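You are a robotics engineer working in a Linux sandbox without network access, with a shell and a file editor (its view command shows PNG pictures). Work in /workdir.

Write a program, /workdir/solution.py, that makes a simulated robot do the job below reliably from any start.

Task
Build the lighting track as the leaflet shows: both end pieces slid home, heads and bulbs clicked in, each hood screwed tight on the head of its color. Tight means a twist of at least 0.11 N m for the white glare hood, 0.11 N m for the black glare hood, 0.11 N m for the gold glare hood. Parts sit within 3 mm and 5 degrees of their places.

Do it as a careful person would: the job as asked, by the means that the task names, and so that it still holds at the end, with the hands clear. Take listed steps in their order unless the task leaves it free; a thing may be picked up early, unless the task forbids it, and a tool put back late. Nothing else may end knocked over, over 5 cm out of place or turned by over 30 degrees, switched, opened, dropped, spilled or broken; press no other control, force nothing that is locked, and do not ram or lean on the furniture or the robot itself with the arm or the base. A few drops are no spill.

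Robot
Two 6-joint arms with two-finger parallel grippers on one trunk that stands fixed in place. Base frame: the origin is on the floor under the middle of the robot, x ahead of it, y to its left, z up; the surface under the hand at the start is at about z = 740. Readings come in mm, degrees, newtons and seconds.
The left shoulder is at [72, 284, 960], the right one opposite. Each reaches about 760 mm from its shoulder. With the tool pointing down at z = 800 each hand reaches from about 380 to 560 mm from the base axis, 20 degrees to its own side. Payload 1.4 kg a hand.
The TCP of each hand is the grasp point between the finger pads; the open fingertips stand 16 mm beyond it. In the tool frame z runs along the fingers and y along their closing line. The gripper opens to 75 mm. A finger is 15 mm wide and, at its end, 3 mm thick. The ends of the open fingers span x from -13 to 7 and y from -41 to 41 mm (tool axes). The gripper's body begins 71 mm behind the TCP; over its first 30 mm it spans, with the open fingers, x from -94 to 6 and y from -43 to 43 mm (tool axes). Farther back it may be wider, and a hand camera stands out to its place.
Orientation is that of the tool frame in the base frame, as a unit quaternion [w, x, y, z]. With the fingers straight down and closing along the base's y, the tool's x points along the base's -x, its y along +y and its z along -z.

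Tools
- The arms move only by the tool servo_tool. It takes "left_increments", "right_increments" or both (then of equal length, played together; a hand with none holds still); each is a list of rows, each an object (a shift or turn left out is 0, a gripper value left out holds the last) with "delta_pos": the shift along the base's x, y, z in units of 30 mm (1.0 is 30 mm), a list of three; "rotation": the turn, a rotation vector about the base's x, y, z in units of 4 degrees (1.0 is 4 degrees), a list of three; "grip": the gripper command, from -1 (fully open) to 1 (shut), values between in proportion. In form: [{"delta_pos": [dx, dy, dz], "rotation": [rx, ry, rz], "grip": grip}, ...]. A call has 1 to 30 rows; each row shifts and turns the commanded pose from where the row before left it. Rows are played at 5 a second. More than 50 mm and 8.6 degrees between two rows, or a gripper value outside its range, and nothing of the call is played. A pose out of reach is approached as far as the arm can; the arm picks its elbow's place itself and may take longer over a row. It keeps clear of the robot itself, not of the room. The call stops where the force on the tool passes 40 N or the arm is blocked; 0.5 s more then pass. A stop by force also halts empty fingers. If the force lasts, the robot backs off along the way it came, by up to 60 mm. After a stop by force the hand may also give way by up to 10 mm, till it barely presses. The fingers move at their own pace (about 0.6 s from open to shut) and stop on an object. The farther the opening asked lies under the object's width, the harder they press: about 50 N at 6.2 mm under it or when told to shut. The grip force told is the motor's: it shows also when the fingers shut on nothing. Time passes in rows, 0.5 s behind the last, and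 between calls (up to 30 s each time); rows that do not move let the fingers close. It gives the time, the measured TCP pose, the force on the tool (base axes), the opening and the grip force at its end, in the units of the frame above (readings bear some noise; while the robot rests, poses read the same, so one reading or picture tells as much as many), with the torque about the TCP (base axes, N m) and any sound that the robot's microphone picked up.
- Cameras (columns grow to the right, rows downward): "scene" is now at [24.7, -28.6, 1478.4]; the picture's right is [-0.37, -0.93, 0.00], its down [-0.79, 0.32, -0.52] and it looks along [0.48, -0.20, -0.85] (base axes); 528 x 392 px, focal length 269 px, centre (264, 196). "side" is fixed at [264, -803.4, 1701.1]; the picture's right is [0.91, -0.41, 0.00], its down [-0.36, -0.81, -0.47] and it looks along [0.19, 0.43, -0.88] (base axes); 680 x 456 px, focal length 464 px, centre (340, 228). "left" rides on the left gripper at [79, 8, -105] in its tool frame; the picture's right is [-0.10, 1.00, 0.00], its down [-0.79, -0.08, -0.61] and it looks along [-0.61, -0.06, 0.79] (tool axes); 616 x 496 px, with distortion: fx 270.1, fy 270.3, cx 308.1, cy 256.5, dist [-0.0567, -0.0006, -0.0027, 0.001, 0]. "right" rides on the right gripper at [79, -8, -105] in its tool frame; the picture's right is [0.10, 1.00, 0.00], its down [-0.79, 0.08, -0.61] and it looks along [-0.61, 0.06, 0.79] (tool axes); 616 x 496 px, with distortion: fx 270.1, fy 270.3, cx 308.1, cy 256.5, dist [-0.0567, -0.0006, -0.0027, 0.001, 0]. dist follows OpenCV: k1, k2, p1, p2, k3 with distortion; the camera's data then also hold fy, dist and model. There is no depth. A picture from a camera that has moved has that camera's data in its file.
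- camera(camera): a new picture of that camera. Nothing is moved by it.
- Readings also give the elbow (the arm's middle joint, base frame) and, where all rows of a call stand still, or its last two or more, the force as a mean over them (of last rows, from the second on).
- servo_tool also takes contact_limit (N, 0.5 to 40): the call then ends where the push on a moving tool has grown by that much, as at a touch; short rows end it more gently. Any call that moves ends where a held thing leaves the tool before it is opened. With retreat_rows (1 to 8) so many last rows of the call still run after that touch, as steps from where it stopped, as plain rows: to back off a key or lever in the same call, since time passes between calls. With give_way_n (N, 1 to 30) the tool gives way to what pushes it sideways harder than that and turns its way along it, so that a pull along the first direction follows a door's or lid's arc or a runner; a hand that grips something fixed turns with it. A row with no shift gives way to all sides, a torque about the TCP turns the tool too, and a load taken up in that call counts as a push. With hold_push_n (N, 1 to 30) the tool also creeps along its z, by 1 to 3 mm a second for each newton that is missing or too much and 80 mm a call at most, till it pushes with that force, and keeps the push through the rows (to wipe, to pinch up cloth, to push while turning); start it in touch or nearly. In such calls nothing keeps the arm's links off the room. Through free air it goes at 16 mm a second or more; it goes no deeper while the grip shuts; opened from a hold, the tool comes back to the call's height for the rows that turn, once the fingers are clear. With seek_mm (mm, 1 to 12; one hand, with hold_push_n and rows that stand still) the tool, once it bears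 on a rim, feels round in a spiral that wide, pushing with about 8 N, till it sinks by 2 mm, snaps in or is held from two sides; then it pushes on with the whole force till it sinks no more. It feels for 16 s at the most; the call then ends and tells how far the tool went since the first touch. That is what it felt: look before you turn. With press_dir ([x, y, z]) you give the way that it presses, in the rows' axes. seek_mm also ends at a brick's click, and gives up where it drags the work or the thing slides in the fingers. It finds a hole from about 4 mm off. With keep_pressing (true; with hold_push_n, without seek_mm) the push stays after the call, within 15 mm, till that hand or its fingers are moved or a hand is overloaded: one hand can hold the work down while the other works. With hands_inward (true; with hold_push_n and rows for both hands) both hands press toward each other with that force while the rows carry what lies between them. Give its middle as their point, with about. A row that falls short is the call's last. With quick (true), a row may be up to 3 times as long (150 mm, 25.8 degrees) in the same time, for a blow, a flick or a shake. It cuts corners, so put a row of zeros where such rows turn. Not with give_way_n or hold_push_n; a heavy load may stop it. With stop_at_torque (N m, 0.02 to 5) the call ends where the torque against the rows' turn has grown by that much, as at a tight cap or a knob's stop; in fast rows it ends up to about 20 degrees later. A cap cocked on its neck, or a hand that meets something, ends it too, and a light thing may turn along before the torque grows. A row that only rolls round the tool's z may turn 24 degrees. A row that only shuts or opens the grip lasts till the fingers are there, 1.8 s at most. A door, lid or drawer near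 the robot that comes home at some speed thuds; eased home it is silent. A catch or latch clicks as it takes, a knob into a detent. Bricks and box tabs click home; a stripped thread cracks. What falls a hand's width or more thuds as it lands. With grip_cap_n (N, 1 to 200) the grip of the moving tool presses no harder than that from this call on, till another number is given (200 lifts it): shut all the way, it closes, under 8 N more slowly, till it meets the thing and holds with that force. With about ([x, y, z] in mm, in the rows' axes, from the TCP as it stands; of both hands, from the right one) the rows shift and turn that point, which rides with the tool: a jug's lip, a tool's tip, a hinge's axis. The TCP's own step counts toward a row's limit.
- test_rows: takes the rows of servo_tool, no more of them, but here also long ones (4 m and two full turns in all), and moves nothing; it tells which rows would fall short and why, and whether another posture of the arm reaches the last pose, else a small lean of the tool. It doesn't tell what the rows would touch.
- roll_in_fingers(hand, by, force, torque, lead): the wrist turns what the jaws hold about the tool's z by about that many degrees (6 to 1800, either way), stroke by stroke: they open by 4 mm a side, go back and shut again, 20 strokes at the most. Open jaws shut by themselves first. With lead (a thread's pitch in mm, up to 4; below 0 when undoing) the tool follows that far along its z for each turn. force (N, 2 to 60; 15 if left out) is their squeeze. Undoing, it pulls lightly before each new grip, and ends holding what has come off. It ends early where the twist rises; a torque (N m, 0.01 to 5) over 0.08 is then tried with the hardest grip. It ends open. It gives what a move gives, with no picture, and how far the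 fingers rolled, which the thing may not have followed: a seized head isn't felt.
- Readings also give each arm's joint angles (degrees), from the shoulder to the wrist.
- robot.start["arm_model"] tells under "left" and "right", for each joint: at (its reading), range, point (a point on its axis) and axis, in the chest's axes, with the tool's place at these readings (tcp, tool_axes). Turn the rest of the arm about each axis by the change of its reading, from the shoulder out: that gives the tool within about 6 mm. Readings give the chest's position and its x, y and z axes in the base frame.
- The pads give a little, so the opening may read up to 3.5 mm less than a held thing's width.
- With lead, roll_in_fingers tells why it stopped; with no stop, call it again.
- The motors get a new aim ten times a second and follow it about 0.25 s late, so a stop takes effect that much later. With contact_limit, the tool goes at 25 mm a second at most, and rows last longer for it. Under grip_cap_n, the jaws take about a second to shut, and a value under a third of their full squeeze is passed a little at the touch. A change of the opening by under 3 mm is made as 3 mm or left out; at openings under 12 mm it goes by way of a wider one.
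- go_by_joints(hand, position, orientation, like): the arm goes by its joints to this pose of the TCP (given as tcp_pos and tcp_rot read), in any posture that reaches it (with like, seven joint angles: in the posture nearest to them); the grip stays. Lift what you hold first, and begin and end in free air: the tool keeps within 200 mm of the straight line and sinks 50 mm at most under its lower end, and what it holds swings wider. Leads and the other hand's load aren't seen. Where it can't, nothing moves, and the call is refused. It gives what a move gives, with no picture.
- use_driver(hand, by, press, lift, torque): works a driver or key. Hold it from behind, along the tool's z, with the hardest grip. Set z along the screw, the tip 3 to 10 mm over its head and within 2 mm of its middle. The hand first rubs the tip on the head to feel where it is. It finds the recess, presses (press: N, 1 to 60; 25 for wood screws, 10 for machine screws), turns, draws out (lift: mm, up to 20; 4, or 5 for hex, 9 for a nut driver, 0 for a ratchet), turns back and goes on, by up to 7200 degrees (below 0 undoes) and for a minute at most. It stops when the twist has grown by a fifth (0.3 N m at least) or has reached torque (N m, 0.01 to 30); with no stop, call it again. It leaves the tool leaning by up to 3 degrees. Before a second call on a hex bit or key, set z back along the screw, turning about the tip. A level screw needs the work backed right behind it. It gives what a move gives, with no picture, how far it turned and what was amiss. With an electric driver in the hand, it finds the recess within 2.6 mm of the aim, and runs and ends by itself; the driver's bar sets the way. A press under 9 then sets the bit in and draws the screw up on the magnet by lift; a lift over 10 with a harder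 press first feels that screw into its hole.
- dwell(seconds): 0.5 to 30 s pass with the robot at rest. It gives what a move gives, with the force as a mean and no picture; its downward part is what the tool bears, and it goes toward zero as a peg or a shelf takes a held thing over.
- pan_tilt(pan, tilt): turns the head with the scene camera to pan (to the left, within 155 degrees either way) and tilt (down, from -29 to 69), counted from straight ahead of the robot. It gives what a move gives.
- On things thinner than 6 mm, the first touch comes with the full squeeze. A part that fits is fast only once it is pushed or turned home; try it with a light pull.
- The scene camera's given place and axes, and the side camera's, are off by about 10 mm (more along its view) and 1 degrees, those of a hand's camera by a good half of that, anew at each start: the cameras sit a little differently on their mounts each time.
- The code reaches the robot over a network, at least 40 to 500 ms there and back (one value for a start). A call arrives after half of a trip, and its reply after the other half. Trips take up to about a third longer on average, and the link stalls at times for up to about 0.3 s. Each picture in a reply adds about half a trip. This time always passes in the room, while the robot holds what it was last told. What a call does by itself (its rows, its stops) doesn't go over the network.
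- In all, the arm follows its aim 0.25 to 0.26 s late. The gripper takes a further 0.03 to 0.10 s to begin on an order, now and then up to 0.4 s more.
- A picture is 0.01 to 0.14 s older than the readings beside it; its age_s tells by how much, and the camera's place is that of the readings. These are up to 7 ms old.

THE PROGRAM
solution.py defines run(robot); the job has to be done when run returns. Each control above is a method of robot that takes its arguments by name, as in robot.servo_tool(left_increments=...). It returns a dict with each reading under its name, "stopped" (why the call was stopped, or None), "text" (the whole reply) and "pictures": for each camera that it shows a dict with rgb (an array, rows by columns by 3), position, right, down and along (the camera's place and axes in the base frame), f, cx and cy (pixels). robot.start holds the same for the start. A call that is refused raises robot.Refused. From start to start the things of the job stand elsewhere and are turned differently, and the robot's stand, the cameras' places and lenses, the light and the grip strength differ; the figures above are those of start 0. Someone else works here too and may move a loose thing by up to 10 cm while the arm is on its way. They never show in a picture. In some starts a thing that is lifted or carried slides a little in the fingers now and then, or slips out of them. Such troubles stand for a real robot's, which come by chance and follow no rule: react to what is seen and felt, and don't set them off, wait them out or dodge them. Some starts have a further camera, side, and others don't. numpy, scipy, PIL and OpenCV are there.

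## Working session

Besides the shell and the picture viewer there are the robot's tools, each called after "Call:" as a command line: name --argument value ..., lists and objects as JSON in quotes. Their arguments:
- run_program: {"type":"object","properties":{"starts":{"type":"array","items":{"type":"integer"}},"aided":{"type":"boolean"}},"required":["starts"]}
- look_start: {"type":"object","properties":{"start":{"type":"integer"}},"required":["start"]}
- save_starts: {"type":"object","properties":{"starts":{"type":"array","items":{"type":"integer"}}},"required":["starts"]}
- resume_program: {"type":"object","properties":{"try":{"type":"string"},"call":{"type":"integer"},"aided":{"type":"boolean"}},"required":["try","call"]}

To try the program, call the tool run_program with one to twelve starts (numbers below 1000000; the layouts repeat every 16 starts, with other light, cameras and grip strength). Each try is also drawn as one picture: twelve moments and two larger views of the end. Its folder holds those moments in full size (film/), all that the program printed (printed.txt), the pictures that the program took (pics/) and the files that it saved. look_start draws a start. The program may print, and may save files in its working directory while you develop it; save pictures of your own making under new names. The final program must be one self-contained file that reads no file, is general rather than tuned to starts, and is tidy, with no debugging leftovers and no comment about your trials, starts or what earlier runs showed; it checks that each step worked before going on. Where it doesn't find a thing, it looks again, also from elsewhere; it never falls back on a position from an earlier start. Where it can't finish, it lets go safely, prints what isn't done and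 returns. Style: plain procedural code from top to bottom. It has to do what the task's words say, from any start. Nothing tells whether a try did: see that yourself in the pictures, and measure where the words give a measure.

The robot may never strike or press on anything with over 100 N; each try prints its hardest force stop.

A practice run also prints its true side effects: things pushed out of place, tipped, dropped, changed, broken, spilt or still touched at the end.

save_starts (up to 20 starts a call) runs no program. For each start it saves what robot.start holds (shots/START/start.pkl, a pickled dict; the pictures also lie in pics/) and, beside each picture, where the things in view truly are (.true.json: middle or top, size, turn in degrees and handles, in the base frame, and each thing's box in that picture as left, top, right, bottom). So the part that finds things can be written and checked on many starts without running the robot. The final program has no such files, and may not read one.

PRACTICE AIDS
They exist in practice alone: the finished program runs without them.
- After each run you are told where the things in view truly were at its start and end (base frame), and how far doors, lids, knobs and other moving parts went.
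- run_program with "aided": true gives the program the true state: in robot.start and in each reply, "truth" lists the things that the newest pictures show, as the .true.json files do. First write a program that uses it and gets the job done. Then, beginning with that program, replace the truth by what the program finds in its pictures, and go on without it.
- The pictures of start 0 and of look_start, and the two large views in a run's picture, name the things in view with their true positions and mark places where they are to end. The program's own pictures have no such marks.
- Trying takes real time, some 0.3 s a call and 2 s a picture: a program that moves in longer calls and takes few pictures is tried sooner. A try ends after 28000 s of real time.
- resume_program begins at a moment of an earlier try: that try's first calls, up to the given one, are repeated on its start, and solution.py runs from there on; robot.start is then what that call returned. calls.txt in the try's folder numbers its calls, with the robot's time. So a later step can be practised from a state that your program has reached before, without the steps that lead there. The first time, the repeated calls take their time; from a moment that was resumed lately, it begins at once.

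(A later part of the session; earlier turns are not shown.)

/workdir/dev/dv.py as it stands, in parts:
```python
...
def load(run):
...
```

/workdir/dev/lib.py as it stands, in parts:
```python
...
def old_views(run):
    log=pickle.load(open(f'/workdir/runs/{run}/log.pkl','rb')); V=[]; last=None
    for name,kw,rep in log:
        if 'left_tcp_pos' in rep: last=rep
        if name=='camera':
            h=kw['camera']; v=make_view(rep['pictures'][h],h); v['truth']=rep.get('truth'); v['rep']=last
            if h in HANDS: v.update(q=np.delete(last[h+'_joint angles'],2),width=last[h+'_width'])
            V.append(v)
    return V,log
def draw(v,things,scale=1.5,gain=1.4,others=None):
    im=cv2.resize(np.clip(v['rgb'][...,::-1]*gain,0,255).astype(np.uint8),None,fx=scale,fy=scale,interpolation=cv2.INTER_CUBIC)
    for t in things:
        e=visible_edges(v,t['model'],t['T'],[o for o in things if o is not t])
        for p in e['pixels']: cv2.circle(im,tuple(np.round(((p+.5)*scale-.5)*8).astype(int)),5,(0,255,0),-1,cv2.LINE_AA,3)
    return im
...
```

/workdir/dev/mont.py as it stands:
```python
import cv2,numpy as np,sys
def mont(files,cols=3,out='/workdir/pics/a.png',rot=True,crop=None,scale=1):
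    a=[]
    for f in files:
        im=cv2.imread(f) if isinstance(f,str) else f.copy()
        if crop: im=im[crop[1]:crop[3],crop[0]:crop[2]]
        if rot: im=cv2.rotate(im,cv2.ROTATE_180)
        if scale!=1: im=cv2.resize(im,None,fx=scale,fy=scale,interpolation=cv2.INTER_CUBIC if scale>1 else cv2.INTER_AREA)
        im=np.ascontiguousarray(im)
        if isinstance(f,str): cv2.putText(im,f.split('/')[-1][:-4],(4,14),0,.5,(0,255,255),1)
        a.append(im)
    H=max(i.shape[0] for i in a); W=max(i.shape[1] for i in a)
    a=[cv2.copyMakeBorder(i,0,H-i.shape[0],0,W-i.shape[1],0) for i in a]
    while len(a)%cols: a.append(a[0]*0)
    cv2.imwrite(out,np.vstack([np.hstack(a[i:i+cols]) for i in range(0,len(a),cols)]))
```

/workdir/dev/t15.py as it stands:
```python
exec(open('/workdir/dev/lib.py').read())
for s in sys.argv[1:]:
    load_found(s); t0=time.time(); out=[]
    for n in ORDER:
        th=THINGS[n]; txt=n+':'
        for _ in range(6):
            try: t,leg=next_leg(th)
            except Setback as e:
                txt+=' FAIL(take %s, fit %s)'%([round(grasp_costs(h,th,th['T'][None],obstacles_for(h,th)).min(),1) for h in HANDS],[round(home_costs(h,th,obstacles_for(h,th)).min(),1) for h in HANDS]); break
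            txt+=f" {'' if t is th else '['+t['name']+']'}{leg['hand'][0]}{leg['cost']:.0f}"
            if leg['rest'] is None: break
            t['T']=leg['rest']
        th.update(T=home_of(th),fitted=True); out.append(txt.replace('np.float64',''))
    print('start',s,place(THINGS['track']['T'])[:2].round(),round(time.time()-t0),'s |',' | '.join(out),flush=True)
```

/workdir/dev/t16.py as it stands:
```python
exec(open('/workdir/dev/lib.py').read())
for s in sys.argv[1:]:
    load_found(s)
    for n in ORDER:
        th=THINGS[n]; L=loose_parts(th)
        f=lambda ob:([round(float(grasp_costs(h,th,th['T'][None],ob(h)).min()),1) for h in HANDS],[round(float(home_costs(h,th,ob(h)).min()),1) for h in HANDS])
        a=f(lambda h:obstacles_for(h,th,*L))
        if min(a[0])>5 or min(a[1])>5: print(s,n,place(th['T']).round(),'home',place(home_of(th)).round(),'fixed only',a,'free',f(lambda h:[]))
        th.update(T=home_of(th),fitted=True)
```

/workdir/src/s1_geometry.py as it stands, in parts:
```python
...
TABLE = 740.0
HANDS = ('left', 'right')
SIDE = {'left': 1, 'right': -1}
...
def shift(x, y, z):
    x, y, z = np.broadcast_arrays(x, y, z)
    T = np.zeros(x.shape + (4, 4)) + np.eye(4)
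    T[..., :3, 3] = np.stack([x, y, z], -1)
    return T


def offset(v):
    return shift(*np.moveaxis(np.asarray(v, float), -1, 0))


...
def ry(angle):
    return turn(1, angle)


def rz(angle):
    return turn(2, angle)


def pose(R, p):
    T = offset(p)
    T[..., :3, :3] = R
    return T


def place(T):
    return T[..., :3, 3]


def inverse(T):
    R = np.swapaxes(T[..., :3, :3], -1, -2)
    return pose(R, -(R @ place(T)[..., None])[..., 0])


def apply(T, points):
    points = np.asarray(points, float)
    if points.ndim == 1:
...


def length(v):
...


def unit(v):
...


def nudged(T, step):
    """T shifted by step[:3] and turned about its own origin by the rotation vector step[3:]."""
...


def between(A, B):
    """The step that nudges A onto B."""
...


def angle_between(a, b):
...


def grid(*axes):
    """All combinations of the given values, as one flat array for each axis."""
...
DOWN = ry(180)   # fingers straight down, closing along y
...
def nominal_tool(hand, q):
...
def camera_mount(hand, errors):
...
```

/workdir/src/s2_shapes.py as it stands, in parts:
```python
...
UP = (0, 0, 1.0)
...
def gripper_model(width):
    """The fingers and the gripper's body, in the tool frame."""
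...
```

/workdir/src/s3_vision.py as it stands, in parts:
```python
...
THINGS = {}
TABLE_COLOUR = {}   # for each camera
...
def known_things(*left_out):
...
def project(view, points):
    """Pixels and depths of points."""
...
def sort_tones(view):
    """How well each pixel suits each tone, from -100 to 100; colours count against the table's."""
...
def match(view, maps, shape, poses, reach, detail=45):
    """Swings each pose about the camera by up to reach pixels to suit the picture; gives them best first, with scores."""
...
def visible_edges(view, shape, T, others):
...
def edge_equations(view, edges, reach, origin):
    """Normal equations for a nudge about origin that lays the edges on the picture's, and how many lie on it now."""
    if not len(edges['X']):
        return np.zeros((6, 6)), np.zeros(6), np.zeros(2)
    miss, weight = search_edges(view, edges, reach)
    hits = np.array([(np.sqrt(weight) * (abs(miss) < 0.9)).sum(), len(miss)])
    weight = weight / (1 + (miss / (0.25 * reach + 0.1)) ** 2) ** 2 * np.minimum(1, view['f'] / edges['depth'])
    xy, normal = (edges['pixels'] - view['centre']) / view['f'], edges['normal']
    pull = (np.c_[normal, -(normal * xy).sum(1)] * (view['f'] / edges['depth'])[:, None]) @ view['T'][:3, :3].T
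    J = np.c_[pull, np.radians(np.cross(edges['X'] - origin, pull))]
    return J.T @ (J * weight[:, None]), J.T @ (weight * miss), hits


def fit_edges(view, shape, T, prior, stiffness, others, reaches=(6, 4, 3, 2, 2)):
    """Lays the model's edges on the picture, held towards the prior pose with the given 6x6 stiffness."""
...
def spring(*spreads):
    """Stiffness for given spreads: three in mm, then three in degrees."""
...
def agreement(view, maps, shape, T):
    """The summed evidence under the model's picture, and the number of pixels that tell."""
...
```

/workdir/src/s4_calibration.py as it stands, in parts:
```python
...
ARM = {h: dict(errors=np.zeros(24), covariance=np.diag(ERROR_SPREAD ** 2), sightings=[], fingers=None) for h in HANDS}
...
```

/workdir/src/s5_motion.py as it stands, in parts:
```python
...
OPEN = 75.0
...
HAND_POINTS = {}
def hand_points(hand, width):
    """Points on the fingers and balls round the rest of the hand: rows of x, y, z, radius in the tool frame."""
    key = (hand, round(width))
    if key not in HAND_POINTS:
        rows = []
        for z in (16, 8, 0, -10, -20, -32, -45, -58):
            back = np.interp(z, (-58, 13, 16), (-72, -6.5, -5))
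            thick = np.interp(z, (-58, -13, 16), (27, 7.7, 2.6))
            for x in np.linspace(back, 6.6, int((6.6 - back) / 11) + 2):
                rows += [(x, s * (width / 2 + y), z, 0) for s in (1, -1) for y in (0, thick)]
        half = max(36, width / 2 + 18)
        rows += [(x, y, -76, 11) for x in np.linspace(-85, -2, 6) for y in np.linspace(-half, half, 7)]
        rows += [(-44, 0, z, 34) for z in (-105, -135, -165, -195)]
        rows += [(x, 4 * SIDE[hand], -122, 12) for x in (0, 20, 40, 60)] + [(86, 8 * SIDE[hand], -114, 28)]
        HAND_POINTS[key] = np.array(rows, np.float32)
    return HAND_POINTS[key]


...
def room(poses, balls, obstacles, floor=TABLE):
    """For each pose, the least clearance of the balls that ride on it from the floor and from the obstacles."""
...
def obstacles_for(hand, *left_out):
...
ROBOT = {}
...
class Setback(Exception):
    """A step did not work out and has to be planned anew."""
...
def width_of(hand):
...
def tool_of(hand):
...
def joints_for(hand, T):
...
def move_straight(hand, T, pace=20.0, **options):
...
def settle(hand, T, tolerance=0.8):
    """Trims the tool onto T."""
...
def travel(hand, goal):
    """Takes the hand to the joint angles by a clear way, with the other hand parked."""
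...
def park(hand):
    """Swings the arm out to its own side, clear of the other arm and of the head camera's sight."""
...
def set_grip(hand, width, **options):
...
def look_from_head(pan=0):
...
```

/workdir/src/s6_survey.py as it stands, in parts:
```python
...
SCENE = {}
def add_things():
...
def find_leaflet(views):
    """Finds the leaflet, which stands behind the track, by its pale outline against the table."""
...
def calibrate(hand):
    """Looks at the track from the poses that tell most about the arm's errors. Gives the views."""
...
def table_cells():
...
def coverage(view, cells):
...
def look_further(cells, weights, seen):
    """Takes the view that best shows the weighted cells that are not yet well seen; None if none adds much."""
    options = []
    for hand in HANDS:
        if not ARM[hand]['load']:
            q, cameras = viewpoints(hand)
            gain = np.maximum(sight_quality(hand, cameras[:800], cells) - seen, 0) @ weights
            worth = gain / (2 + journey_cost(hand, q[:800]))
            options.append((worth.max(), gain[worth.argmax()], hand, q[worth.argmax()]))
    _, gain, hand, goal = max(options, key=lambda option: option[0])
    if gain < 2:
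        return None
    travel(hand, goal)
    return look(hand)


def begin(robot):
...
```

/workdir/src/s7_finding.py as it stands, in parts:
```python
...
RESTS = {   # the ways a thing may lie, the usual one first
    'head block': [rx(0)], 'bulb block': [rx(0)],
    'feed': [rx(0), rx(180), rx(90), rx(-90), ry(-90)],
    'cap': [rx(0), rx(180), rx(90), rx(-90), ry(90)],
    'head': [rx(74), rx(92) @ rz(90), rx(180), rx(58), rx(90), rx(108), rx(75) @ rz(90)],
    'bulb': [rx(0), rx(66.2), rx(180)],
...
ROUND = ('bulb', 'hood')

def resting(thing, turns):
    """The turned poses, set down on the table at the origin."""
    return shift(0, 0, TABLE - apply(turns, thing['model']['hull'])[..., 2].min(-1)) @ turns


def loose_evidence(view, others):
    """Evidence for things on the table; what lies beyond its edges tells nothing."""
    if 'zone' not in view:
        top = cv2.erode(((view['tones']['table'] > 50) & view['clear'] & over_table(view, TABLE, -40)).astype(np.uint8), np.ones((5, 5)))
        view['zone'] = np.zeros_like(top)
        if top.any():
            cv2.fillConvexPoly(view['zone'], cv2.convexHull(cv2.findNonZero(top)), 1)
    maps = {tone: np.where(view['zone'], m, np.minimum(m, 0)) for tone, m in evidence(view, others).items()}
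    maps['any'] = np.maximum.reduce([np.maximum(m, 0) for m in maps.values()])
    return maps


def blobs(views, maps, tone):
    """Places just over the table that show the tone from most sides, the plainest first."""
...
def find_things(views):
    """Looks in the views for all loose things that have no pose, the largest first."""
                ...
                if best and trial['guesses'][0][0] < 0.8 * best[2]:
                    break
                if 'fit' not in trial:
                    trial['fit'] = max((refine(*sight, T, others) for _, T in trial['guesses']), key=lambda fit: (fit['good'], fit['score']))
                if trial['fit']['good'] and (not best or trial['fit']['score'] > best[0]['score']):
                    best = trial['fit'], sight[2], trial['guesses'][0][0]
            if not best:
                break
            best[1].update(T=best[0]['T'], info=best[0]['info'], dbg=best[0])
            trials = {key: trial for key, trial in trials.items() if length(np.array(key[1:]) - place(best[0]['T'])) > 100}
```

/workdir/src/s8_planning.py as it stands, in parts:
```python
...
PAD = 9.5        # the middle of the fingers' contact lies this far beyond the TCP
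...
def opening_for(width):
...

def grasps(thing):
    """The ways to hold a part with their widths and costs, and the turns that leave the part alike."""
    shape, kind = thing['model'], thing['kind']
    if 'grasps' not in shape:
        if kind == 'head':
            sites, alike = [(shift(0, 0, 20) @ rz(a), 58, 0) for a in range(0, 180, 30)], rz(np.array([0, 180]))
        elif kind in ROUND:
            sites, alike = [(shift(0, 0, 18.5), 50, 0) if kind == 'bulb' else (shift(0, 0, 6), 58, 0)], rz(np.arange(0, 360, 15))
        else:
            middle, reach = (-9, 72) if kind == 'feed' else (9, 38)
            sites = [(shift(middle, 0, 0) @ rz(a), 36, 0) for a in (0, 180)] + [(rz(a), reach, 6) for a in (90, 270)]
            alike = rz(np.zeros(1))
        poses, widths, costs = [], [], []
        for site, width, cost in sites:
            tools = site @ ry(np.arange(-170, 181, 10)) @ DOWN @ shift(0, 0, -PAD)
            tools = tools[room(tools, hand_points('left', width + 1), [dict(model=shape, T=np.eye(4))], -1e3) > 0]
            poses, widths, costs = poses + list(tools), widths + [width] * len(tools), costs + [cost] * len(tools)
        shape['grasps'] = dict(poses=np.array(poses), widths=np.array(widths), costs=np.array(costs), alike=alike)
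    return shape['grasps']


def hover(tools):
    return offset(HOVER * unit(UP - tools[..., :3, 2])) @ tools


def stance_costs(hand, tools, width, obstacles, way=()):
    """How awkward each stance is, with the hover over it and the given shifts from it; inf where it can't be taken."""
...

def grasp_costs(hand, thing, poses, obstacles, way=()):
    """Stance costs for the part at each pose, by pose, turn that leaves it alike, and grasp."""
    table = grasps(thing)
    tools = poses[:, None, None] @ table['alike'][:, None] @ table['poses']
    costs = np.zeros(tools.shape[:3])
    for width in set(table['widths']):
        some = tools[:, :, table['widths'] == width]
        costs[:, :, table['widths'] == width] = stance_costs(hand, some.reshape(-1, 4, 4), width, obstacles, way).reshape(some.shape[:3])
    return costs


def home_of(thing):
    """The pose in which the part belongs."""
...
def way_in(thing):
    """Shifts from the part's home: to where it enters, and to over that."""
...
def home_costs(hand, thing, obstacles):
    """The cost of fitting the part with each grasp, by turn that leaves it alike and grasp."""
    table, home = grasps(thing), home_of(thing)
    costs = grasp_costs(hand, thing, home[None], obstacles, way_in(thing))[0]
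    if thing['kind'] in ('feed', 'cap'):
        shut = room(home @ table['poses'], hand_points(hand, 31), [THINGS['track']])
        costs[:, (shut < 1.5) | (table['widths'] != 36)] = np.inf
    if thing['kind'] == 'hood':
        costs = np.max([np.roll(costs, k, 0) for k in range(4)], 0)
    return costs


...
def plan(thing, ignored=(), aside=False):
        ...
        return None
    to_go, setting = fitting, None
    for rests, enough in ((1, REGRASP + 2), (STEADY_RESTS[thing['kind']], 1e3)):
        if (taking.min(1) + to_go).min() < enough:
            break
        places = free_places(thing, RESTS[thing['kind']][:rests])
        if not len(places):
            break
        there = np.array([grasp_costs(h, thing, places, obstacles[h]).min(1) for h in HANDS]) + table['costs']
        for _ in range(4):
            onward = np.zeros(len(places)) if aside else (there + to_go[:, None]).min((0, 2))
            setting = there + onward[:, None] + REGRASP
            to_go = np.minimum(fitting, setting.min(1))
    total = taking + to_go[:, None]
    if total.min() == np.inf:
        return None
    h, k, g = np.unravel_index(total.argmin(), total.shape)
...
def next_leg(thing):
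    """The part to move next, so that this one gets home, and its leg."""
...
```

View /workdir/pics/a.png

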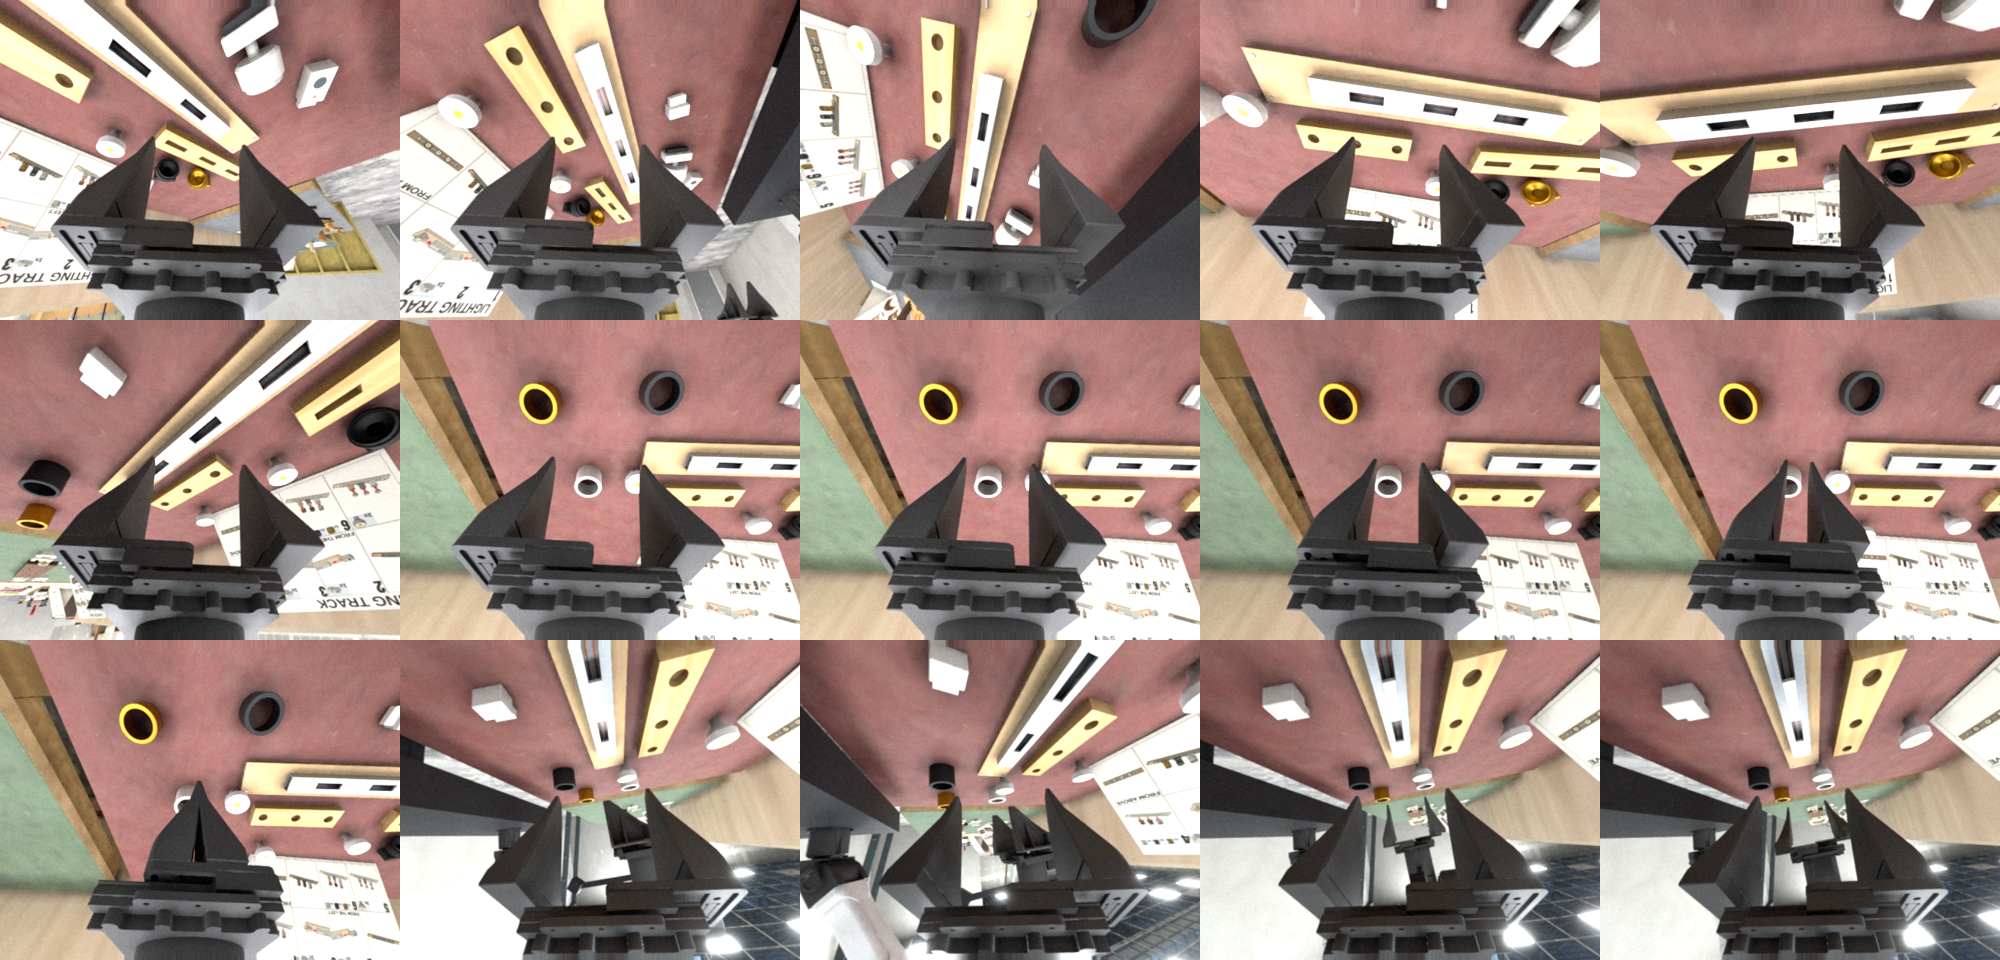

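```bash
cd /workdir && cat > dev/t17.py <<'EOF'
exec(open('/workdir/dev/lib.py').read())
ims=[]
for run in ['005_start3','005_start6','005_start19']:
  V,log=old_views(run)
  for v in V[-4:-2]:
    T=nominal_tool('right',np.delete(v['rep']['right_joint angles'],2))
    s=4; im=cv2.resize(np.clip(v['rgb'][...,::-1]*2.2,0,255).astype(np.uint8),None,fx=s,fy=s,interpolation=cv2.INTER_CUBIC)
    for x,y,z,r in hand_points('right',75):
        if r>0:
            p,d=project(v,apply(T,[x,y,z])); cv2.circle(im,tuple(((p+.5)*s).astype(int)),int(r*v['f']/d*s),(0,255,0),1)
    c=(project(v,apply(T,[0,0,-80]))[0]*s).astype(int); ims.append(im[c[1]-300:c[1]+300,c[0]-320:c[0]+320])
mont(ims,3)
EOF
python dev/t17.py
```

```text
(no output)
```

View /workdir/pics/a.png

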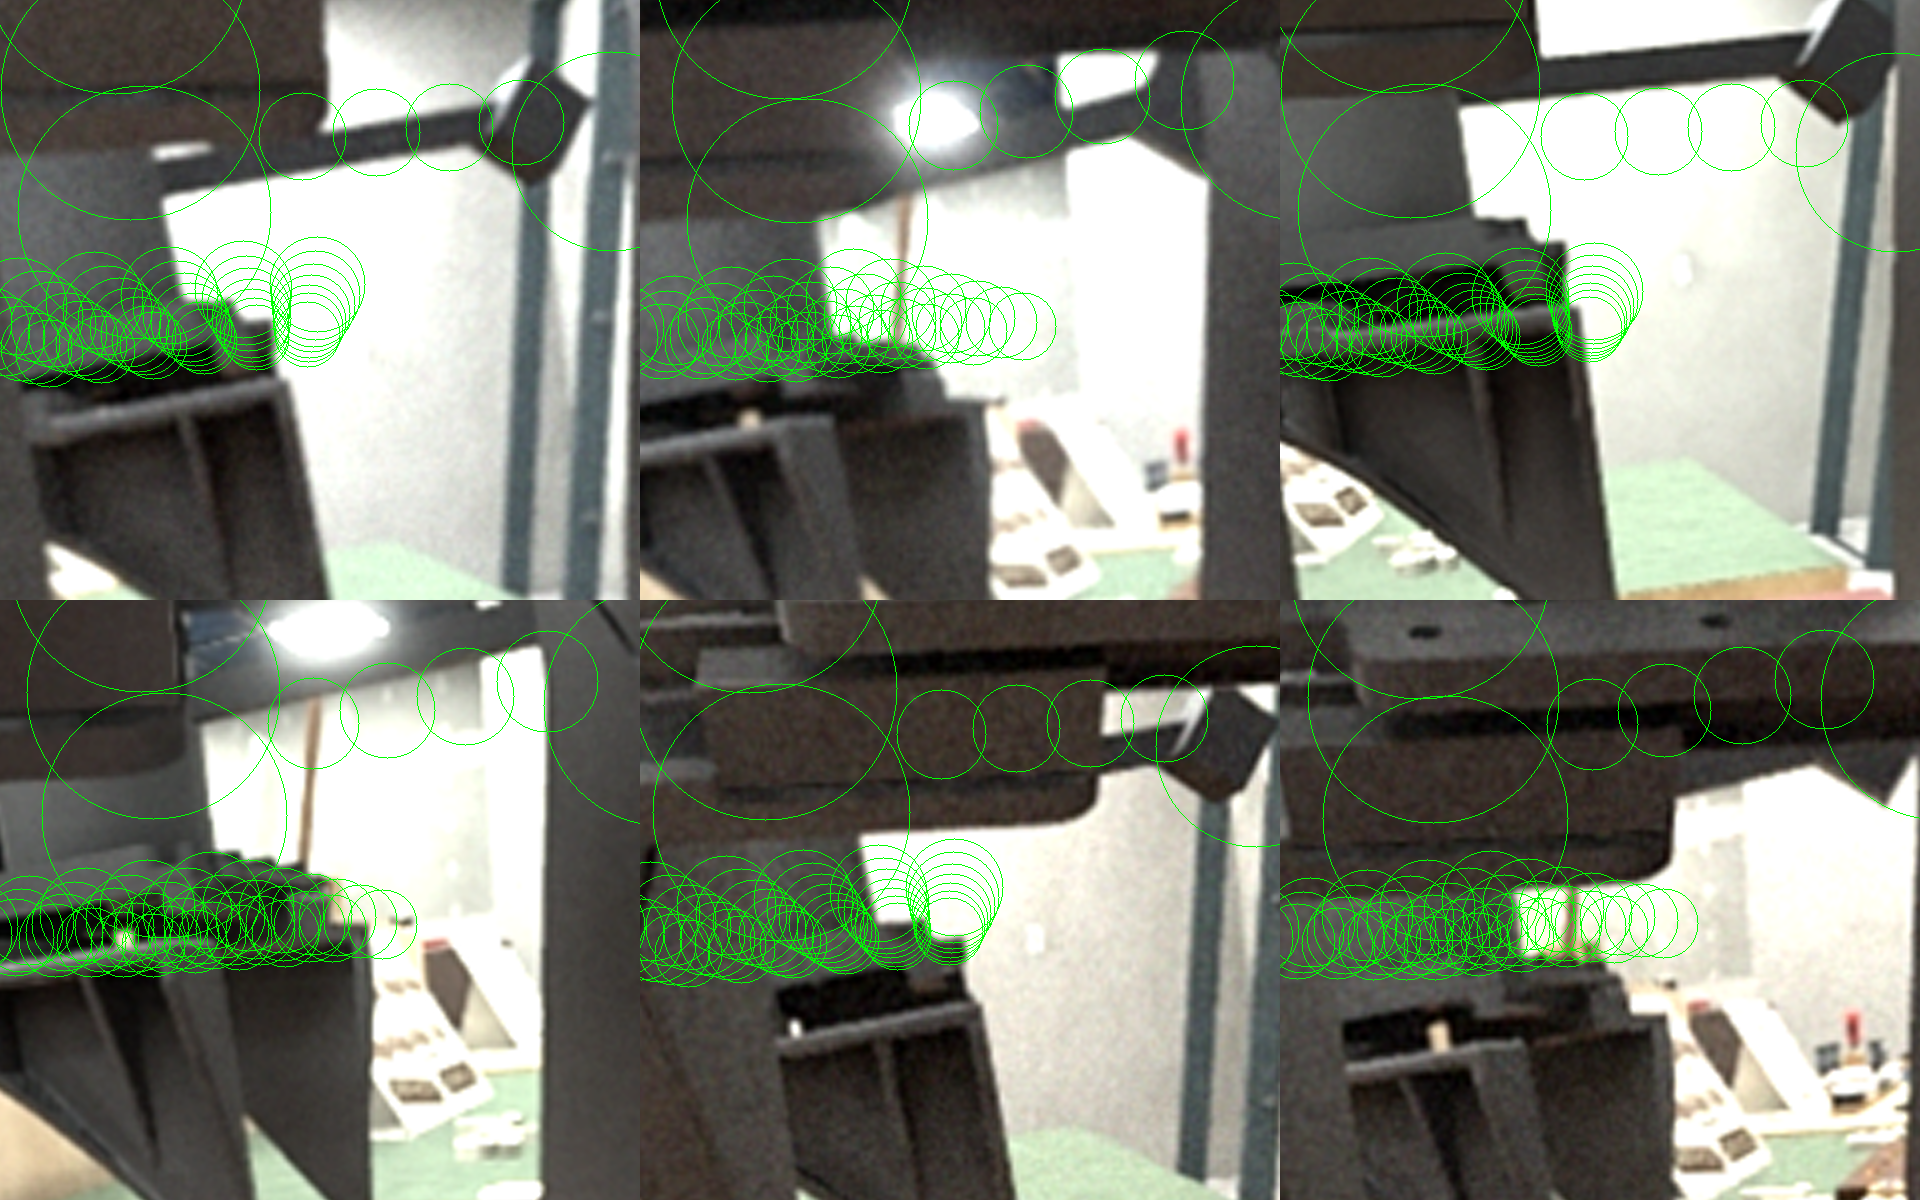

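```bash
cd /workdir && python - <<'EOF'
s=open('src/s5_motion.py').read()
s=s.replace('''        rows += [(x, 4 * SIDE[hand], -122, 12) for x in (0, 20, 40, 60)] + [(86, 8 * SIDE[hand], -114, 28)]
        HAND_POINTS[key] = np.array(rows, np.float32)
    return HAND_POINTS[key]''','''        rows += [(x, 4 * SIDE[hand], -114, 10) for x in (0, 15, 30, 45, 60)]
        HAND_POINTS[key] = np.array(rows)
    camera = apply(camera_mount(hand, ARM[hand]['errors']), np.stack(grid((-15, 0, 15), (-9, 0, 9), (-3, -19)), -1))
    return np.vstack([HAND_POINTS[key], np.pad(camera, ((0, 0), (0, 1)), constant_values=5)]).astype(np.float32)''')
open('src/s5_motion.py','w').write(s)
s=open('src/s8_planning.py').read()
a=s.index('def grasps'); b=s.index('def hover')
s=s[:a]+'''def grasp_sites(kind):
    """Where a part can be pinched: a frame that closes along its y, the width, a cost, and whether it can be fitted so."""
    if kind == 'head':
        return ([(shift(0, 0, 20) @ rz(a), 58, 0, True) for a in range(0, 180, 30)]
                + [(shift(0, 0, z) @ rz(a), 58, 1, False) for a in range(15, 180, 15) for z in (13, 30)]
                + [(shift(0, y, -24) @ rz(90), 62, 1.5, False) for y in (-8, 0, 8)]
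                + [(shift(x, 0, -24), 32, 2, False) for x in (-15, 0, 15)]
                + [(shift(0, 0, -5) @ rz(a), 14, 4, False) for a in range(0, 180, 30)])
    if kind == 'bulb':
        return [(shift(0, 0, 18.5), 50, 0, True)]
    if kind == 'hood':
        return [(shift(0, 0, 6), 58, 0, True), (shift(0, 0, 16), 58, 1, False)]
    middle = -9 if kind == 'feed' else 9
    sites = [(shift(middle, 0, 0) @ rz(a), 36, 0, True) for a in (0, 180)]
    sites += [(shift(middle, 0, z) @ rz(a + skew), 36, 2 + abs(skew) / 6, False) for a in (0, 180) for z in (0, 6) for skew in (-24, -12, 0, 12, 24)]
    if kind == 'feed':
        return sites + [(shift(-8, 0, 9) @ rz(a), 56, 6, False) for a in (90, 270)]
    return sites + [(rz(a + skew), 38, 2 + abs(skew) / 6, False) for a in (90, 270) for skew in (-12, 0, 12)]


def grasps(thing):
    """The ways to hold a part, and the turns that leave the part alike."""
    shape, kind = thing['model'], thing['kind']
    if 'grasps' not in shape:
        rows, itself = [], [dict(model=shape, T=np.eye(4))]
        for site, width, cost, final in grasp_sites(kind):
            tools = site @ ry(np.arange(-175, 181, 10 if kind == 'head' else 5)) @ DOWN @ shift(0, 0, -PAD)
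            closed = hand_points('left', width + (1 if kind == 'head' else 14))
            rows += [(T, width, cost, final) for T in tools[room(tools, closed, itself, -1e3) > 0]]
        shape['grasps'] = dict(zip(('poses', 'widths', 'costs', 'final'), map(np.array, zip(*rows))))
        shape['grasps']['alike'] = rz(np.arange(0, 360, 15 if kind in ROUND else 180 if kind == 'head' else 360))
    return shape['grasps']


'''+s[b:]
s=s.replace('''def grasp_costs(hand, thing, poses, obstacles, way=()):
    """Stance costs for the part at each pose, by pose, turn that leaves it alike, and grasp."""
    table = grasps(thing)
    tools = poses[:, None, None] @ table['alike'][:, None] @ table['poses']
    costs = np.zeros(tools.shape[:3])
    for width in set(table['widths']):
        some = tools[:, :, table['widths'] == width]
        costs[:, :, table['widths'] == width] = stance_costs(hand, some.reshape(-1, 4, 4), width, obstacles, way).reshape(some.shape[:3])
    return costs
''','''def grasp_costs(hand, thing, poses, obstacles, among=True, way=()):
    """Stance costs for the part at each pose, by pose, turn that leaves it alike, and grasp."""
    table = grasps(thing)
    costs = np.full((len(poses), len(table['alike']), len(table['poses'])), np.inf)
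    for width in set(table['widths']):
        some = (table['widths'] == width) & among
        tools = poses[:, None, None] @ table['alike'][:, None] @ table['poses'][some]
        costs[:, :, some] = stance_costs(hand, tools.reshape(-1, 4, 4), width, obstacles, way).reshape(tools.shape[:3])
    return costs
''')
s=s.replace("grasp_costs(hand, thing, home[None], obstacles, way_in(thing))[0]","grasp_costs(hand, thing, home[None], obstacles, table['final'], way_in(thing))[0]")
s=s.replace('''        shut = room(home @ table['poses'], hand_points(hand, 31), [THINGS['track']])
        costs[:, (shut < 1.5) | (table['widths'] != 36)] = np.inf''','''        costs[:, room(home @ table['poses'], hand_points(hand, 31), [THINGS['track']]) < 1.5] = np.inf''')
s=s.replace('''        there = np.array([grasp_costs(h, thing, places, obstacles[h]).min(1) for h in HANDS]) + table['costs']''','''        first = np.minimum(taking.min(1), 1e6)
        among = (first <= np.sort(first.ravel())[:12].max()) & (first < 1e6) | (table['final'] | (rests > 1)) & (not aside)
        there = np.array([grasp_costs(h, thing, places, obstacles[h], some).min(1) for h, some in zip(HANDS, among)]) + table['costs']''')
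open('src/s8_planning.py','w').write(s)
EOF
export OMP_NUM_THREADS=1; python dev/t16.py 0 1 2 4 5 7 8 9 10 11 12 13
```

```text
8 end cap [ 758. -115.  753.] home [ 569. -186.  765.] fixed only ([inf, inf], [inf, 0.5]) free ([inf, inf], [inf, 0.0])
8 black hood [719.  39. 760.] home [577.   7. 865.] fixed only ([inf, inf], [0.6, 0.8]) free ([1.2, inf], [0.6, 0.8])
```

```bash
cd /workdir
python - <<'EOF'
s=open('/workdir/src/s3_vision.py').read()
s=s.replace("(abs(miss) < 0.9)).sum()","(abs(miss) < np.maximum(0.9, 0.8 * view['f'] / edges['depth']))).sum()")
open('/workdir/src/s3_vision.py','w').write(s)
s=open('/workdir/src/s7_finding.py').read()
s=s.replace("best[1].update(T=best[0]['T'], info=best[0]['info'], dbg=best[0])","best[1].update(T=levelled(best[1], best[0]['T']), shunned=0.0)")
s=s.replace('''def loose_evidence''','''def levelled(thing, T):
    """The pose set exactly on the table, if it is all but one of the thing's firm rests."""
    for rest in RESTS[thing['kind']][:2 if thing['kind'] == 'head' else None]:
        ups = rest[2, :3] @ alike_turns(thing['kind'], 1)[:, :3, :3]
        up = T[:3, :3] @ ups[angle_between(ups, T[2, :3]).argmin()]
        flat = nudged(T, np.r_[0, 0, 0, np.degrees(np.cross(up, UP))])
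        drop = apply(flat, thing['model']['hull'])[:, 2].min() - TABLE
        if angle_between(up, UP) < 4 and abs(drop) < 4:
            return shift(0, 0, -drop) @ flat
    return T


def loose_evidence''')
s=s.replace('''def resting(''','''def alike_turns(kind, step=15):
    """The turns that leave a thing of this kind looking the same."""
    return rz(np.arange(0, 360, step if kind in ROUND else 180 if kind == 'head' else 360))


def resting(''')
s+='''

def missing_things():
    return [t for t in THINGS.values() if t['T'] is None and t['kind'] in RESTS]


def search(views):
    """Looks further around, with the given views to begin with, until every loose thing is found."""
    views, cells = list(views), table_cells()
    weights = 0.3 + sum(4 * np.exp(-0.5 * (length(cells - t['last']) / 100) ** 2) for t in missing_things() if 'last' in t) + 0 * cells[:, 0]
    for attempt in range(8):
        if views:
            find_things(views)
        if not missing_things():
            return
        if attempt % 3 == 1:
            for hand in HANDS:
                park(hand)
            overview = look_from_head()
            for tone in {t['colour'] for t in missing_things()}:
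                for spot in blobs([overview], [loose_evidence(overview, known_things())], tone)[:8]:
                    weights = weights + 6 * np.exp(-0.5 * (length(cells - spot) / 40) ** 2)
        for _ in range(2):
            seen = np.max([0 * weights] + [coverage(view, cells) for view in views[-8:] if attempt > 3] + [coverage(view, cells) for view in views if attempt <= 3], 0)
            views += look_further(cells, weights, seen)
'''
open('/workdir/src/s7_finding.py','w').write(s)
s=open('/workdir/src/s6_survey.py').read()
s=s.replace('''    """Takes the view that best shows the weighted cells that are not yet well seen; None if none adds much."""''','''    """Takes the view that best shows the weighted cells that are not yet well seen. Gives it in a list."""''')
s=s.replace('''options.append((worth.max(), gain[worth.argmax()], hand, q[worth.argmax()]))
    _, gain, hand, goal = max(options, key=lambda option: option[0])
    if gain < 2:
        return None
    travel(hand, goal)
    return look(hand)''','''options.append((worth.max(), hand, q[worth.argmax()]))
    _, hand, goal = max(options, key=lambda option: option[0])
    try:
        if width_of(hand) < OPEN - 3:
            set_grip(hand, OPEN)
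        travel(hand, goal)
    except Setback:
        return []
    return [look(hand)]''')
open('/workdir/src/s6_survey.py','w').write(s)
s=open('/workdir/src/s8_planning.py').read()
s=s.replace("rz(np.arange(0, 360, 15 if kind in ROUND else 180 if kind == 'head' else 360))","alike_turns(kind)")
open('/workdir/src/s8_planning.py','w').write(s)
EOF
cat > src/s9_handling.py <<'EOF'


# ---------------------------------------------------------------- handling

def lose(thing):
    thing.update(last=place(thing['T']), T=None, fitted=False)


def close_fit(view, thing, T, stiffness, others, reach=14):
    """Fits one thing to a close view, from about the pose T."""
    maps = loose_evidence(view, others)
    starts = [T, match(view, maps, thing['model'], T[None], reach, detail=70)[0][0]]
    fit = max((fit_edges(view, thing['model'], start, T, stiffness, others, (7, 5, 4, 3, 2)) for start in starts), key=lambda f: f['support'])
    total, telling, _ = agreement(view, maps, thing['model'], fit['T'])
    fit['purity'] = total / max(telling, 50)
    return fit


def inspect(hand, thing):
    """Looks at a lying part from close by and corrects its pose."""
    view = look(hand)
    flat = np.allclose(levelled(thing, shift(0, 0, 1) @ thing['T']), thing['T'], atol=0.2)
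    fit = close_fit(view, thing, thing['T'], spring(4, 4, 1.5, 0.7, 0.7, 5) if flat else spring(4, 4, 2, 3, 3, 4), known_things(thing))
    if fit['support'] < 0.4 or fit['purity'] < 0.4:
        lose(thing)
        search([view])
        raise Setback(f'the {thing["name"]} is not where it was')
    return fit['T']


def measure_hold(hand, view):
    """Measures how the part sits between the fingers."""
    arm = ARM[hand]
    thing, tool = arm['load'], view['tool']
    axes = np.kron(np.eye(2), tool[:3, :3])
    fingers = dict(model=gripper_model(view['width']), T=tool)
    bare = {**view, 'clear': view['inside']}
    T = tool @ arm['hold']
    fit = fit_edges(bare, thing['model'], T, T, axes @ spring(3, 1, 3, 2, 5, 3) @ axes.T, [fingers], (10, 7, 5, 4, 3, 2))
    thing['T'], arm['hold'] = fit['T'], inverse(tool) @ fit['T']
    return fit


def pick_up(thing, leg):
    hand = leg['hand']
    set_grip(hand, opening_for(leg['width']))
    travel(hand, joints_for(hand, hover(thing['T'] @ leg['grasp'])))
    tool = inspect(hand, thing) @ leg['grasp']
    move_straight(hand, nudged(tool, 0.45 * between(tool, hover(tool))), 10)
    thing['T'] = inspect(hand, thing)
    tool = thing['T'] @ leg['grasp']
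    move_straight(hand, tool, 8)
    settle(hand, tool, 1.5)
    hold = inverse(tool_of(hand)) @ thing['T']
    hold[1, 3] = inverse(leg['grasp'])[1, 3]
    set_grip(hand, 0)
    ARM[hand].update(load=thing, hold=hold)
    move_straight(hand, hover(tool), 10)
    return measure_hold(hand, look(hand))


def local_shift(view, origin, held):
    """How far off the track and what is fitted on it appear in a close view, as a pose to put before theirs."""
    fixed = [t for t in known_things() if t['fitted'] or t['kind'] == 'track']
    stiffness, step = spring(2.5, 2.5, 2, 0.3, 0.3, 0.3), np.zeros(6)
    for reach in (7, 5, 3, 2, 2):
        C = nudged(offset(origin), step) @ offset(-origin)
        H, b = stiffness, -stiffness @ step
        for t in fixed:
            edges = visible_edges(view, t['model'], C @ t['T'], known_things(t))
            near = length(edges['X'] - origin) < 150
            terms = edge_equations(view, {key: value[near] for key, value in edges.items()}, reach, origin)
            H, b = H + terms[0], b + terms[1]
        step = step + np.linalg.solve(H, b)
    return nudged(offset(origin), step) @ offset(-origin)


def aim(hand, home):
    """Looks at the held part and its place together. Gives the tool's pose that puts the part home."""
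    view = look(hand)
    measure_hold(hand, view)
    return local_shift(view, place(home), ARM[hand]['load']) @ home @ inverse(ARM[hand]['hold'])


def line_up(hand, thing):
    """Brings the held part before its place. Gives the tool's pose that puts it home."""
    way, table = way_in(thing), grasps(thing)
    homes = home_of(thing) @ table['alike']
    costs = stance_costs(hand, homes @ inverse(ARM[hand]['hold']), width_of(hand), obstacles_for(hand, thing), way)
    if thing['kind'] == 'hood':
        costs = np.max([np.roll(costs, k) for k in range(4)], 0)
    home = homes[costs.argmin()]
    travel(hand, joints_for(hand, offset(way[1]) @ home @ inverse(ARM[hand]['hold'])))
    tool = aim(hand, home)
    for _ in range(4):
        move_straight(hand, offset(way[0]) @ tool, 8)
        settle(hand, offset(way[0]) @ tool)
        tool = aim(hand, home)
        miss = between(offset(way[0]) @ tool, tool_of(hand))
        if length(miss[:3]) < 0.9 and length(miss[3:]) < 0.8:
            break
    return tool, home


def let_go(hand):
    """Opens the fingers and backs the hand off."""
    arm, tool = ARM[hand], tool_of(hand)
    arm['load']['T'] = tool @ arm['hold']
    set_grip(hand, opening_for(width_of(hand)))
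    arm.update(load=None, hold=None)
    move_straight(hand, hover(tool), 12)


def put_down(hand, thing, rest):
    tools = rest @ grasps(thing)['alike'] @ inverse(ARM[hand]['hold'])
    tool = tools[stance_costs(hand, tools, width_of(hand), obstacles_for(hand, thing)).argmin()]
    travel(hand, joints_for(hand, hover(tool)))
    move_straight(hand, shift(0, 0, 6) @ tool, 12)
    move_straight(hand, tool, 3)
    let_go(hand)
    thing.update(T=levelled(thing, thing['T']), shunned=0.0)
    thing['T'] = inspect(hand, thing)
EOF
cat > dev/devlog.py <<'EOF'


# ---- development logging
import pickle, time, os
LOG = []; VIEWS = []; BASE_CALLS = [0]; NOTES = []
_command = command
def command(name, **arguments):
    reply = _command(name, **arguments)
    LOG.append((name, arguments, {k: v for k, v in reply.items() if k != 'pictures'}))
    return reply
_look = look
def look(hand):
    v = _look(hand)
    v['call'] = BASE_CALLS[0] + len(LOG); v['poses'] = {n: (t['T'], t['fitted']) for n, t in THINGS.items()}
    v['load'] = ARM[hand]['load'] and ARM[hand]['load']['name']; v['hold'] = ARM[hand]['hold']; v['truth'] = ROBOT['reading'].get('truth')
    VIEWS.append(slim(v)); return v
def slim(view):
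    return {k: v for k, v in view.items() if k not in ('smooth', 'tones', 'zone')}
def state():
    things = {n: {k: v for k, v in t.items() if k not in ('model', 'base')} for n, t in THINGS.items()}
    arms = {h: {**a, 'load': a.get('load') and a['load']['name']} for h, a in ARM.items()}
    return dict(things=things, arms=arms, SCENE=SCENE, TC=TABLE_COLOUR, call=BASE_CALLS[0] + len(LOG))
def checkpoint(name, **extra):
    pickle.dump({**state(), 'extra': extra}, open(f'ck_{name}.pkl', 'wb')); print(f'[ck {name} call {BASE_CALLS[0] + len(LOG)} t {ROBOT["reading"]["time"]:.0f}]')
def restore(robot, path):
    S = pickle.load(open(path, 'rb')) if isinstance(path, str) else path
    if robot: ROBOT.update(robot=robot, reading=robot.start)
    THINGS.clear(); add_things()
    for n, t in S['things'].items(): THINGS[n].update({k: v for k, v in t.items() if k != 'seat'})
    for h, a in S['arms'].items(): ARM[h].update(a); ARM[h]['load'] = a['load'] and THINGS[a['load']]
    SCENE.update(S['SCENE']); TABLE_COLOUR.update(S['TC']); BASE_CALLS[0] = S['call']
    return S.get('extra')
def save_log():
    pickle.dump(dict(log=LOG, views=VIEWS, state=state(), notes=NOTES), open('log.pkl', 'wb'))
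def brief(reply, hand):
    t = reply['text']; lines = [l for l in t.split('\n') if not l.startswith(('left_', 'right_', 'chest', 'head pan', 'time'))]
    return f"t={reply['time']:.0f} w={reply[hand + '_width']} g={reply[hand + '_finger_force']} F={reply[hand + '_contact_force']} M={reply[hand + '_ft_torque']} stop={reply['stopped']} | " + ' '.join(lines)[:330]
np.set_printoptions(precision=1, suppress=True, linewidth=170)
EOF
cat > dev/e3.py <<'EOF'
def run(robot):
    try:
        begin(robot)
        views = calibrate('left') + calibrate('right')
        find_leaflet(views); search(views); command('dwell', seconds=0.5)
        checkpoint('survey')
        print('missing', [t['name'] for t in missing_things()])
        th = THINGS['power feed']; t, leg = next_leg(th); hand = leg['hand']; print(t['name'], hand, leg['cost'])
        fit = pick_up(th, leg); print('hold', fit['support'], between(inverse(leg['grasp']), ARM[hand]['hold']), width_of(hand))
        tool, home = line_up(hand, th); print('miss', between(offset(way_in(th)[0]) @ tool, tool_of(hand)), 'local', between(home @ inverse(ARM[hand]['hold']), tool))
        command('dwell', seconds=0.5); checkpoint('feed', tool=tool, home=home, hand=hand)
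        d = -unit(way_in(th)[0] * [1, 1, 0])
        r = command('servo_tool', **{hand + '_increments': [{}] * 15}, hold_push_n=12, press_dir=d.tolist()); print(brief(r, hand), between(tool, tool_of(hand)))
        r = command('servo_tool', **{hand + '_increments': [{}] * 10}, hold_push_n=25, press_dir=d.tolist()); print(brief(r, hand), between(tool, tool_of(hand)))
        print('rel', between(aim(hand, home), tool_of(hand)))
        let_go(hand); look(hand)
    finally:
        save_log()
EOF
dev/build.sh devlog.py e3.py
```

```text
1708 solution.py
```

Call:
run_program --starts '[10]' --aided true

```text
start 10: the program ran to its end; ended at 225 s after 85 calls; force stops 0; side effects: none; picture: runs/008_start10/film.png
truly, at the start (base frame, mm): power feed middle [220.0, 436.0, 753.0], turned 8.0 degrees; end cap middle [356.0, -64.0, 753.0], turned -49.0 degrees; white track head middle [330.0, 218.0, 766.0], turned -150.0 degrees; black track head middle [595.0, 501.0, 766.0], turned -21.0 degrees; gold track head middle [353.0, 705.0, 766.0], turned -137.0 degrees; spot bulb middle [597.0, 220.0, 765.0], turned -138.0 degrees; spot bulb middle [502.0, 358.0, 765.0], turned -91.0 degrees; spot bulb middle [213.0, 185.0, 765.0], turned -154.0 degrees; white glare hood middle [532.0, -187.0, 763.0], turned 55.0 degrees; black glare hood middle [607.0, -69.0, 763.0], turned 66.0 degrees; gold glare hood middle [342.0, -214.0, 763.0], turned 120.0 degrees; bulb block middle [540.0, 206.0, 751.0], turned -87.0 degrees; head block middle [511.0, 540.0, 751.0], turned -90.0 degrees
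truly, at the end (base frame, mm): power feed middle [412.0, 504.0, 765.0], turned -99.0 degrees; end cap middle [356.0, -64.0, 753.0], turned -49.0 degrees; white track head middle [330.0, 218.0, 766.0], turned -150.0 degrees; black track head middle [595.0, 501.0, 766.0], turned -21.0 degrees; gold track head middle [353.0, 705.0, 766.0], turned -137.0 degrees; spot bulb middle [597.0, 220.0, 765.0], turned -138.0 degrees; spot bulb middle [502.0, 358.0, 765.0], turned -91.0 degrees; spot bulb middle [213.0, 185.0, 765.0], turned -154.0 degrees; white glare hood middle [532.0, -187.0, 763.0], turned 55.0 degrees; black glare hood middle [607.0, -69.0, 763.0], turned 66.0 degrees; gold glare hood middle [342.0, -214.0, 763.0], turned 120.0 degrees; head block middle [511.0, 540.0, 751.0], turned -90.0 degrees; bulb block middle [540.0, 206.0, 751.0], turned -87.0 degrees; leaflet middle [788.0, 223.0, 873.0], turned -92.0 degrees
[ck survey call 50 t 161]
missing []
power feed left 2.2521936324954956
hold 0.8372461034896526 [-0.5  0.1 -0.3 -0.9  1.8  0.5] 35.1
miss [ 0.7  0.2  0.4  0.2  0.3 -0. ] local [ 0.7  1.1  0.8  0.  -0.   0. ]
[ck feed call 79 t 212]
t=216 w=35.1 g=53.0 F=[-3.4, 12.2, -10.0] M=[0.62, -0.11, -0.19] stop=None | left joints allow a turn about the tool's z of: [10.0, -220.0] [0.8 9.2 4.5 4.3 0.2 0.7]
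t=219 w=35.1 g=52.5 F=[2.6, 22.5, -8.4] M=[0.6, -0.15, -0.34] stop=None | left joints allow a turn about the tool's z of: [20.0, -220.0] [ 1.7  1.2 16.9 10.8  0.6  1.2]
rel [-0.1  1.8 17.9 22.8  2.1  1.5]
```

```bash
cd /workdir && cat >> dev/lib.py <<'EOF'
exec(open('/workdir/dev/devlog.py').read()); np.set_printoptions(precision=2,suppress=True,linewidth=170)
def load_run(run):
    D=pickle.load(open(f'/workdir/runs/{run}/log.pkl','rb')); restore(None,D['state']); return D
def at_view(v):
    for n,(T,f) in v['poses'].items(): THINGS[n].update(T=T,fitted=f)
    for h in HANDS: ARM[h].update(load=None,hold=None)
    if v['load']: ARM[v['camera']].update(load=THINGS[v['load']],hold=v['hold']); THINGS[v['load']]['T']=v['tool']@v['hold']
    sort_tones(v)
def show(V,cols=4,scale=.75,gain=1.4,overlay=True):
    ims=[]
    for v in V:
        at_view(v); im=draw(v,[t for t in known_things() if t['kind']!='leaflet'] if overlay else [],scale,gain); im=cv2.rotate(im,cv2.ROTATE_180); cv2.putText(im,f"{v['call']} {v['camera']}",(5,18),0,.6,(0,255,255),2); ims.append(im)
    mont(ims,cols,rot=False)
EOF
cat > dev/show.py <<'EOF'
exec(open('/workdir/dev/lib.py').read())
D=load_run(sys.argv[1]); V=D['views']; sel=eval('V['+sys.argv[2]+']') if ':' in sys.argv[2] else [v for v in V if v['call'] in eval('['+sys.argv[2]+']')]
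show(sel,int(sys.argv[3]) if len(sys.argv)>3 else 4,float(sys.argv[4]) if len(sys.argv)>4 else .72,overlay=len(sys.argv)<6)
EOF
python dev/show.py 008_start10 -8: ; tail -38 runs/008_start10/calls.txt | cut -c1-150
```

```text
48 158.2 s servo_tool
49 158.7 s camera
50 161.3 s dwell
51 162.9 s servo_tool
52 168.1 s servo_tool
53 168.6 s camera
54 171.3 s servo_tool
55 171.9 s camera
56 174.7 s servo_tool
57 176.1 s servo_tool
58 178.0 s servo_tool
59 180.8 s servo_tool
60 181.2 s camera
61 187.3 s servo_tool
62 187.8 s camera
63 190.7 s servo_tool
64 192.2 s servo_tool
65 193.6 s servo_tool
66 195.0 s servo_tool
67 195.6 s camera
68 197.3 s servo_tool
69 198.8 s servo_tool
70 199.3 s camera
71 201.1 s servo_tool
72 202.5 s servo_tool
73 203.9 s servo_tool
74 205.4 s servo_tool
75 205.9 s camera
76 207.8 s servo_tool
77 209.2 s servo_tool
78 209.8 s camera
79 211.6 s dwell
80 215.6 s servo_tool
81 218.7 s servo_tool
82 219.1 s camera
83 220.8 s servo_tool
84 223.8 s servo_tool
85 224.4 s camera
```

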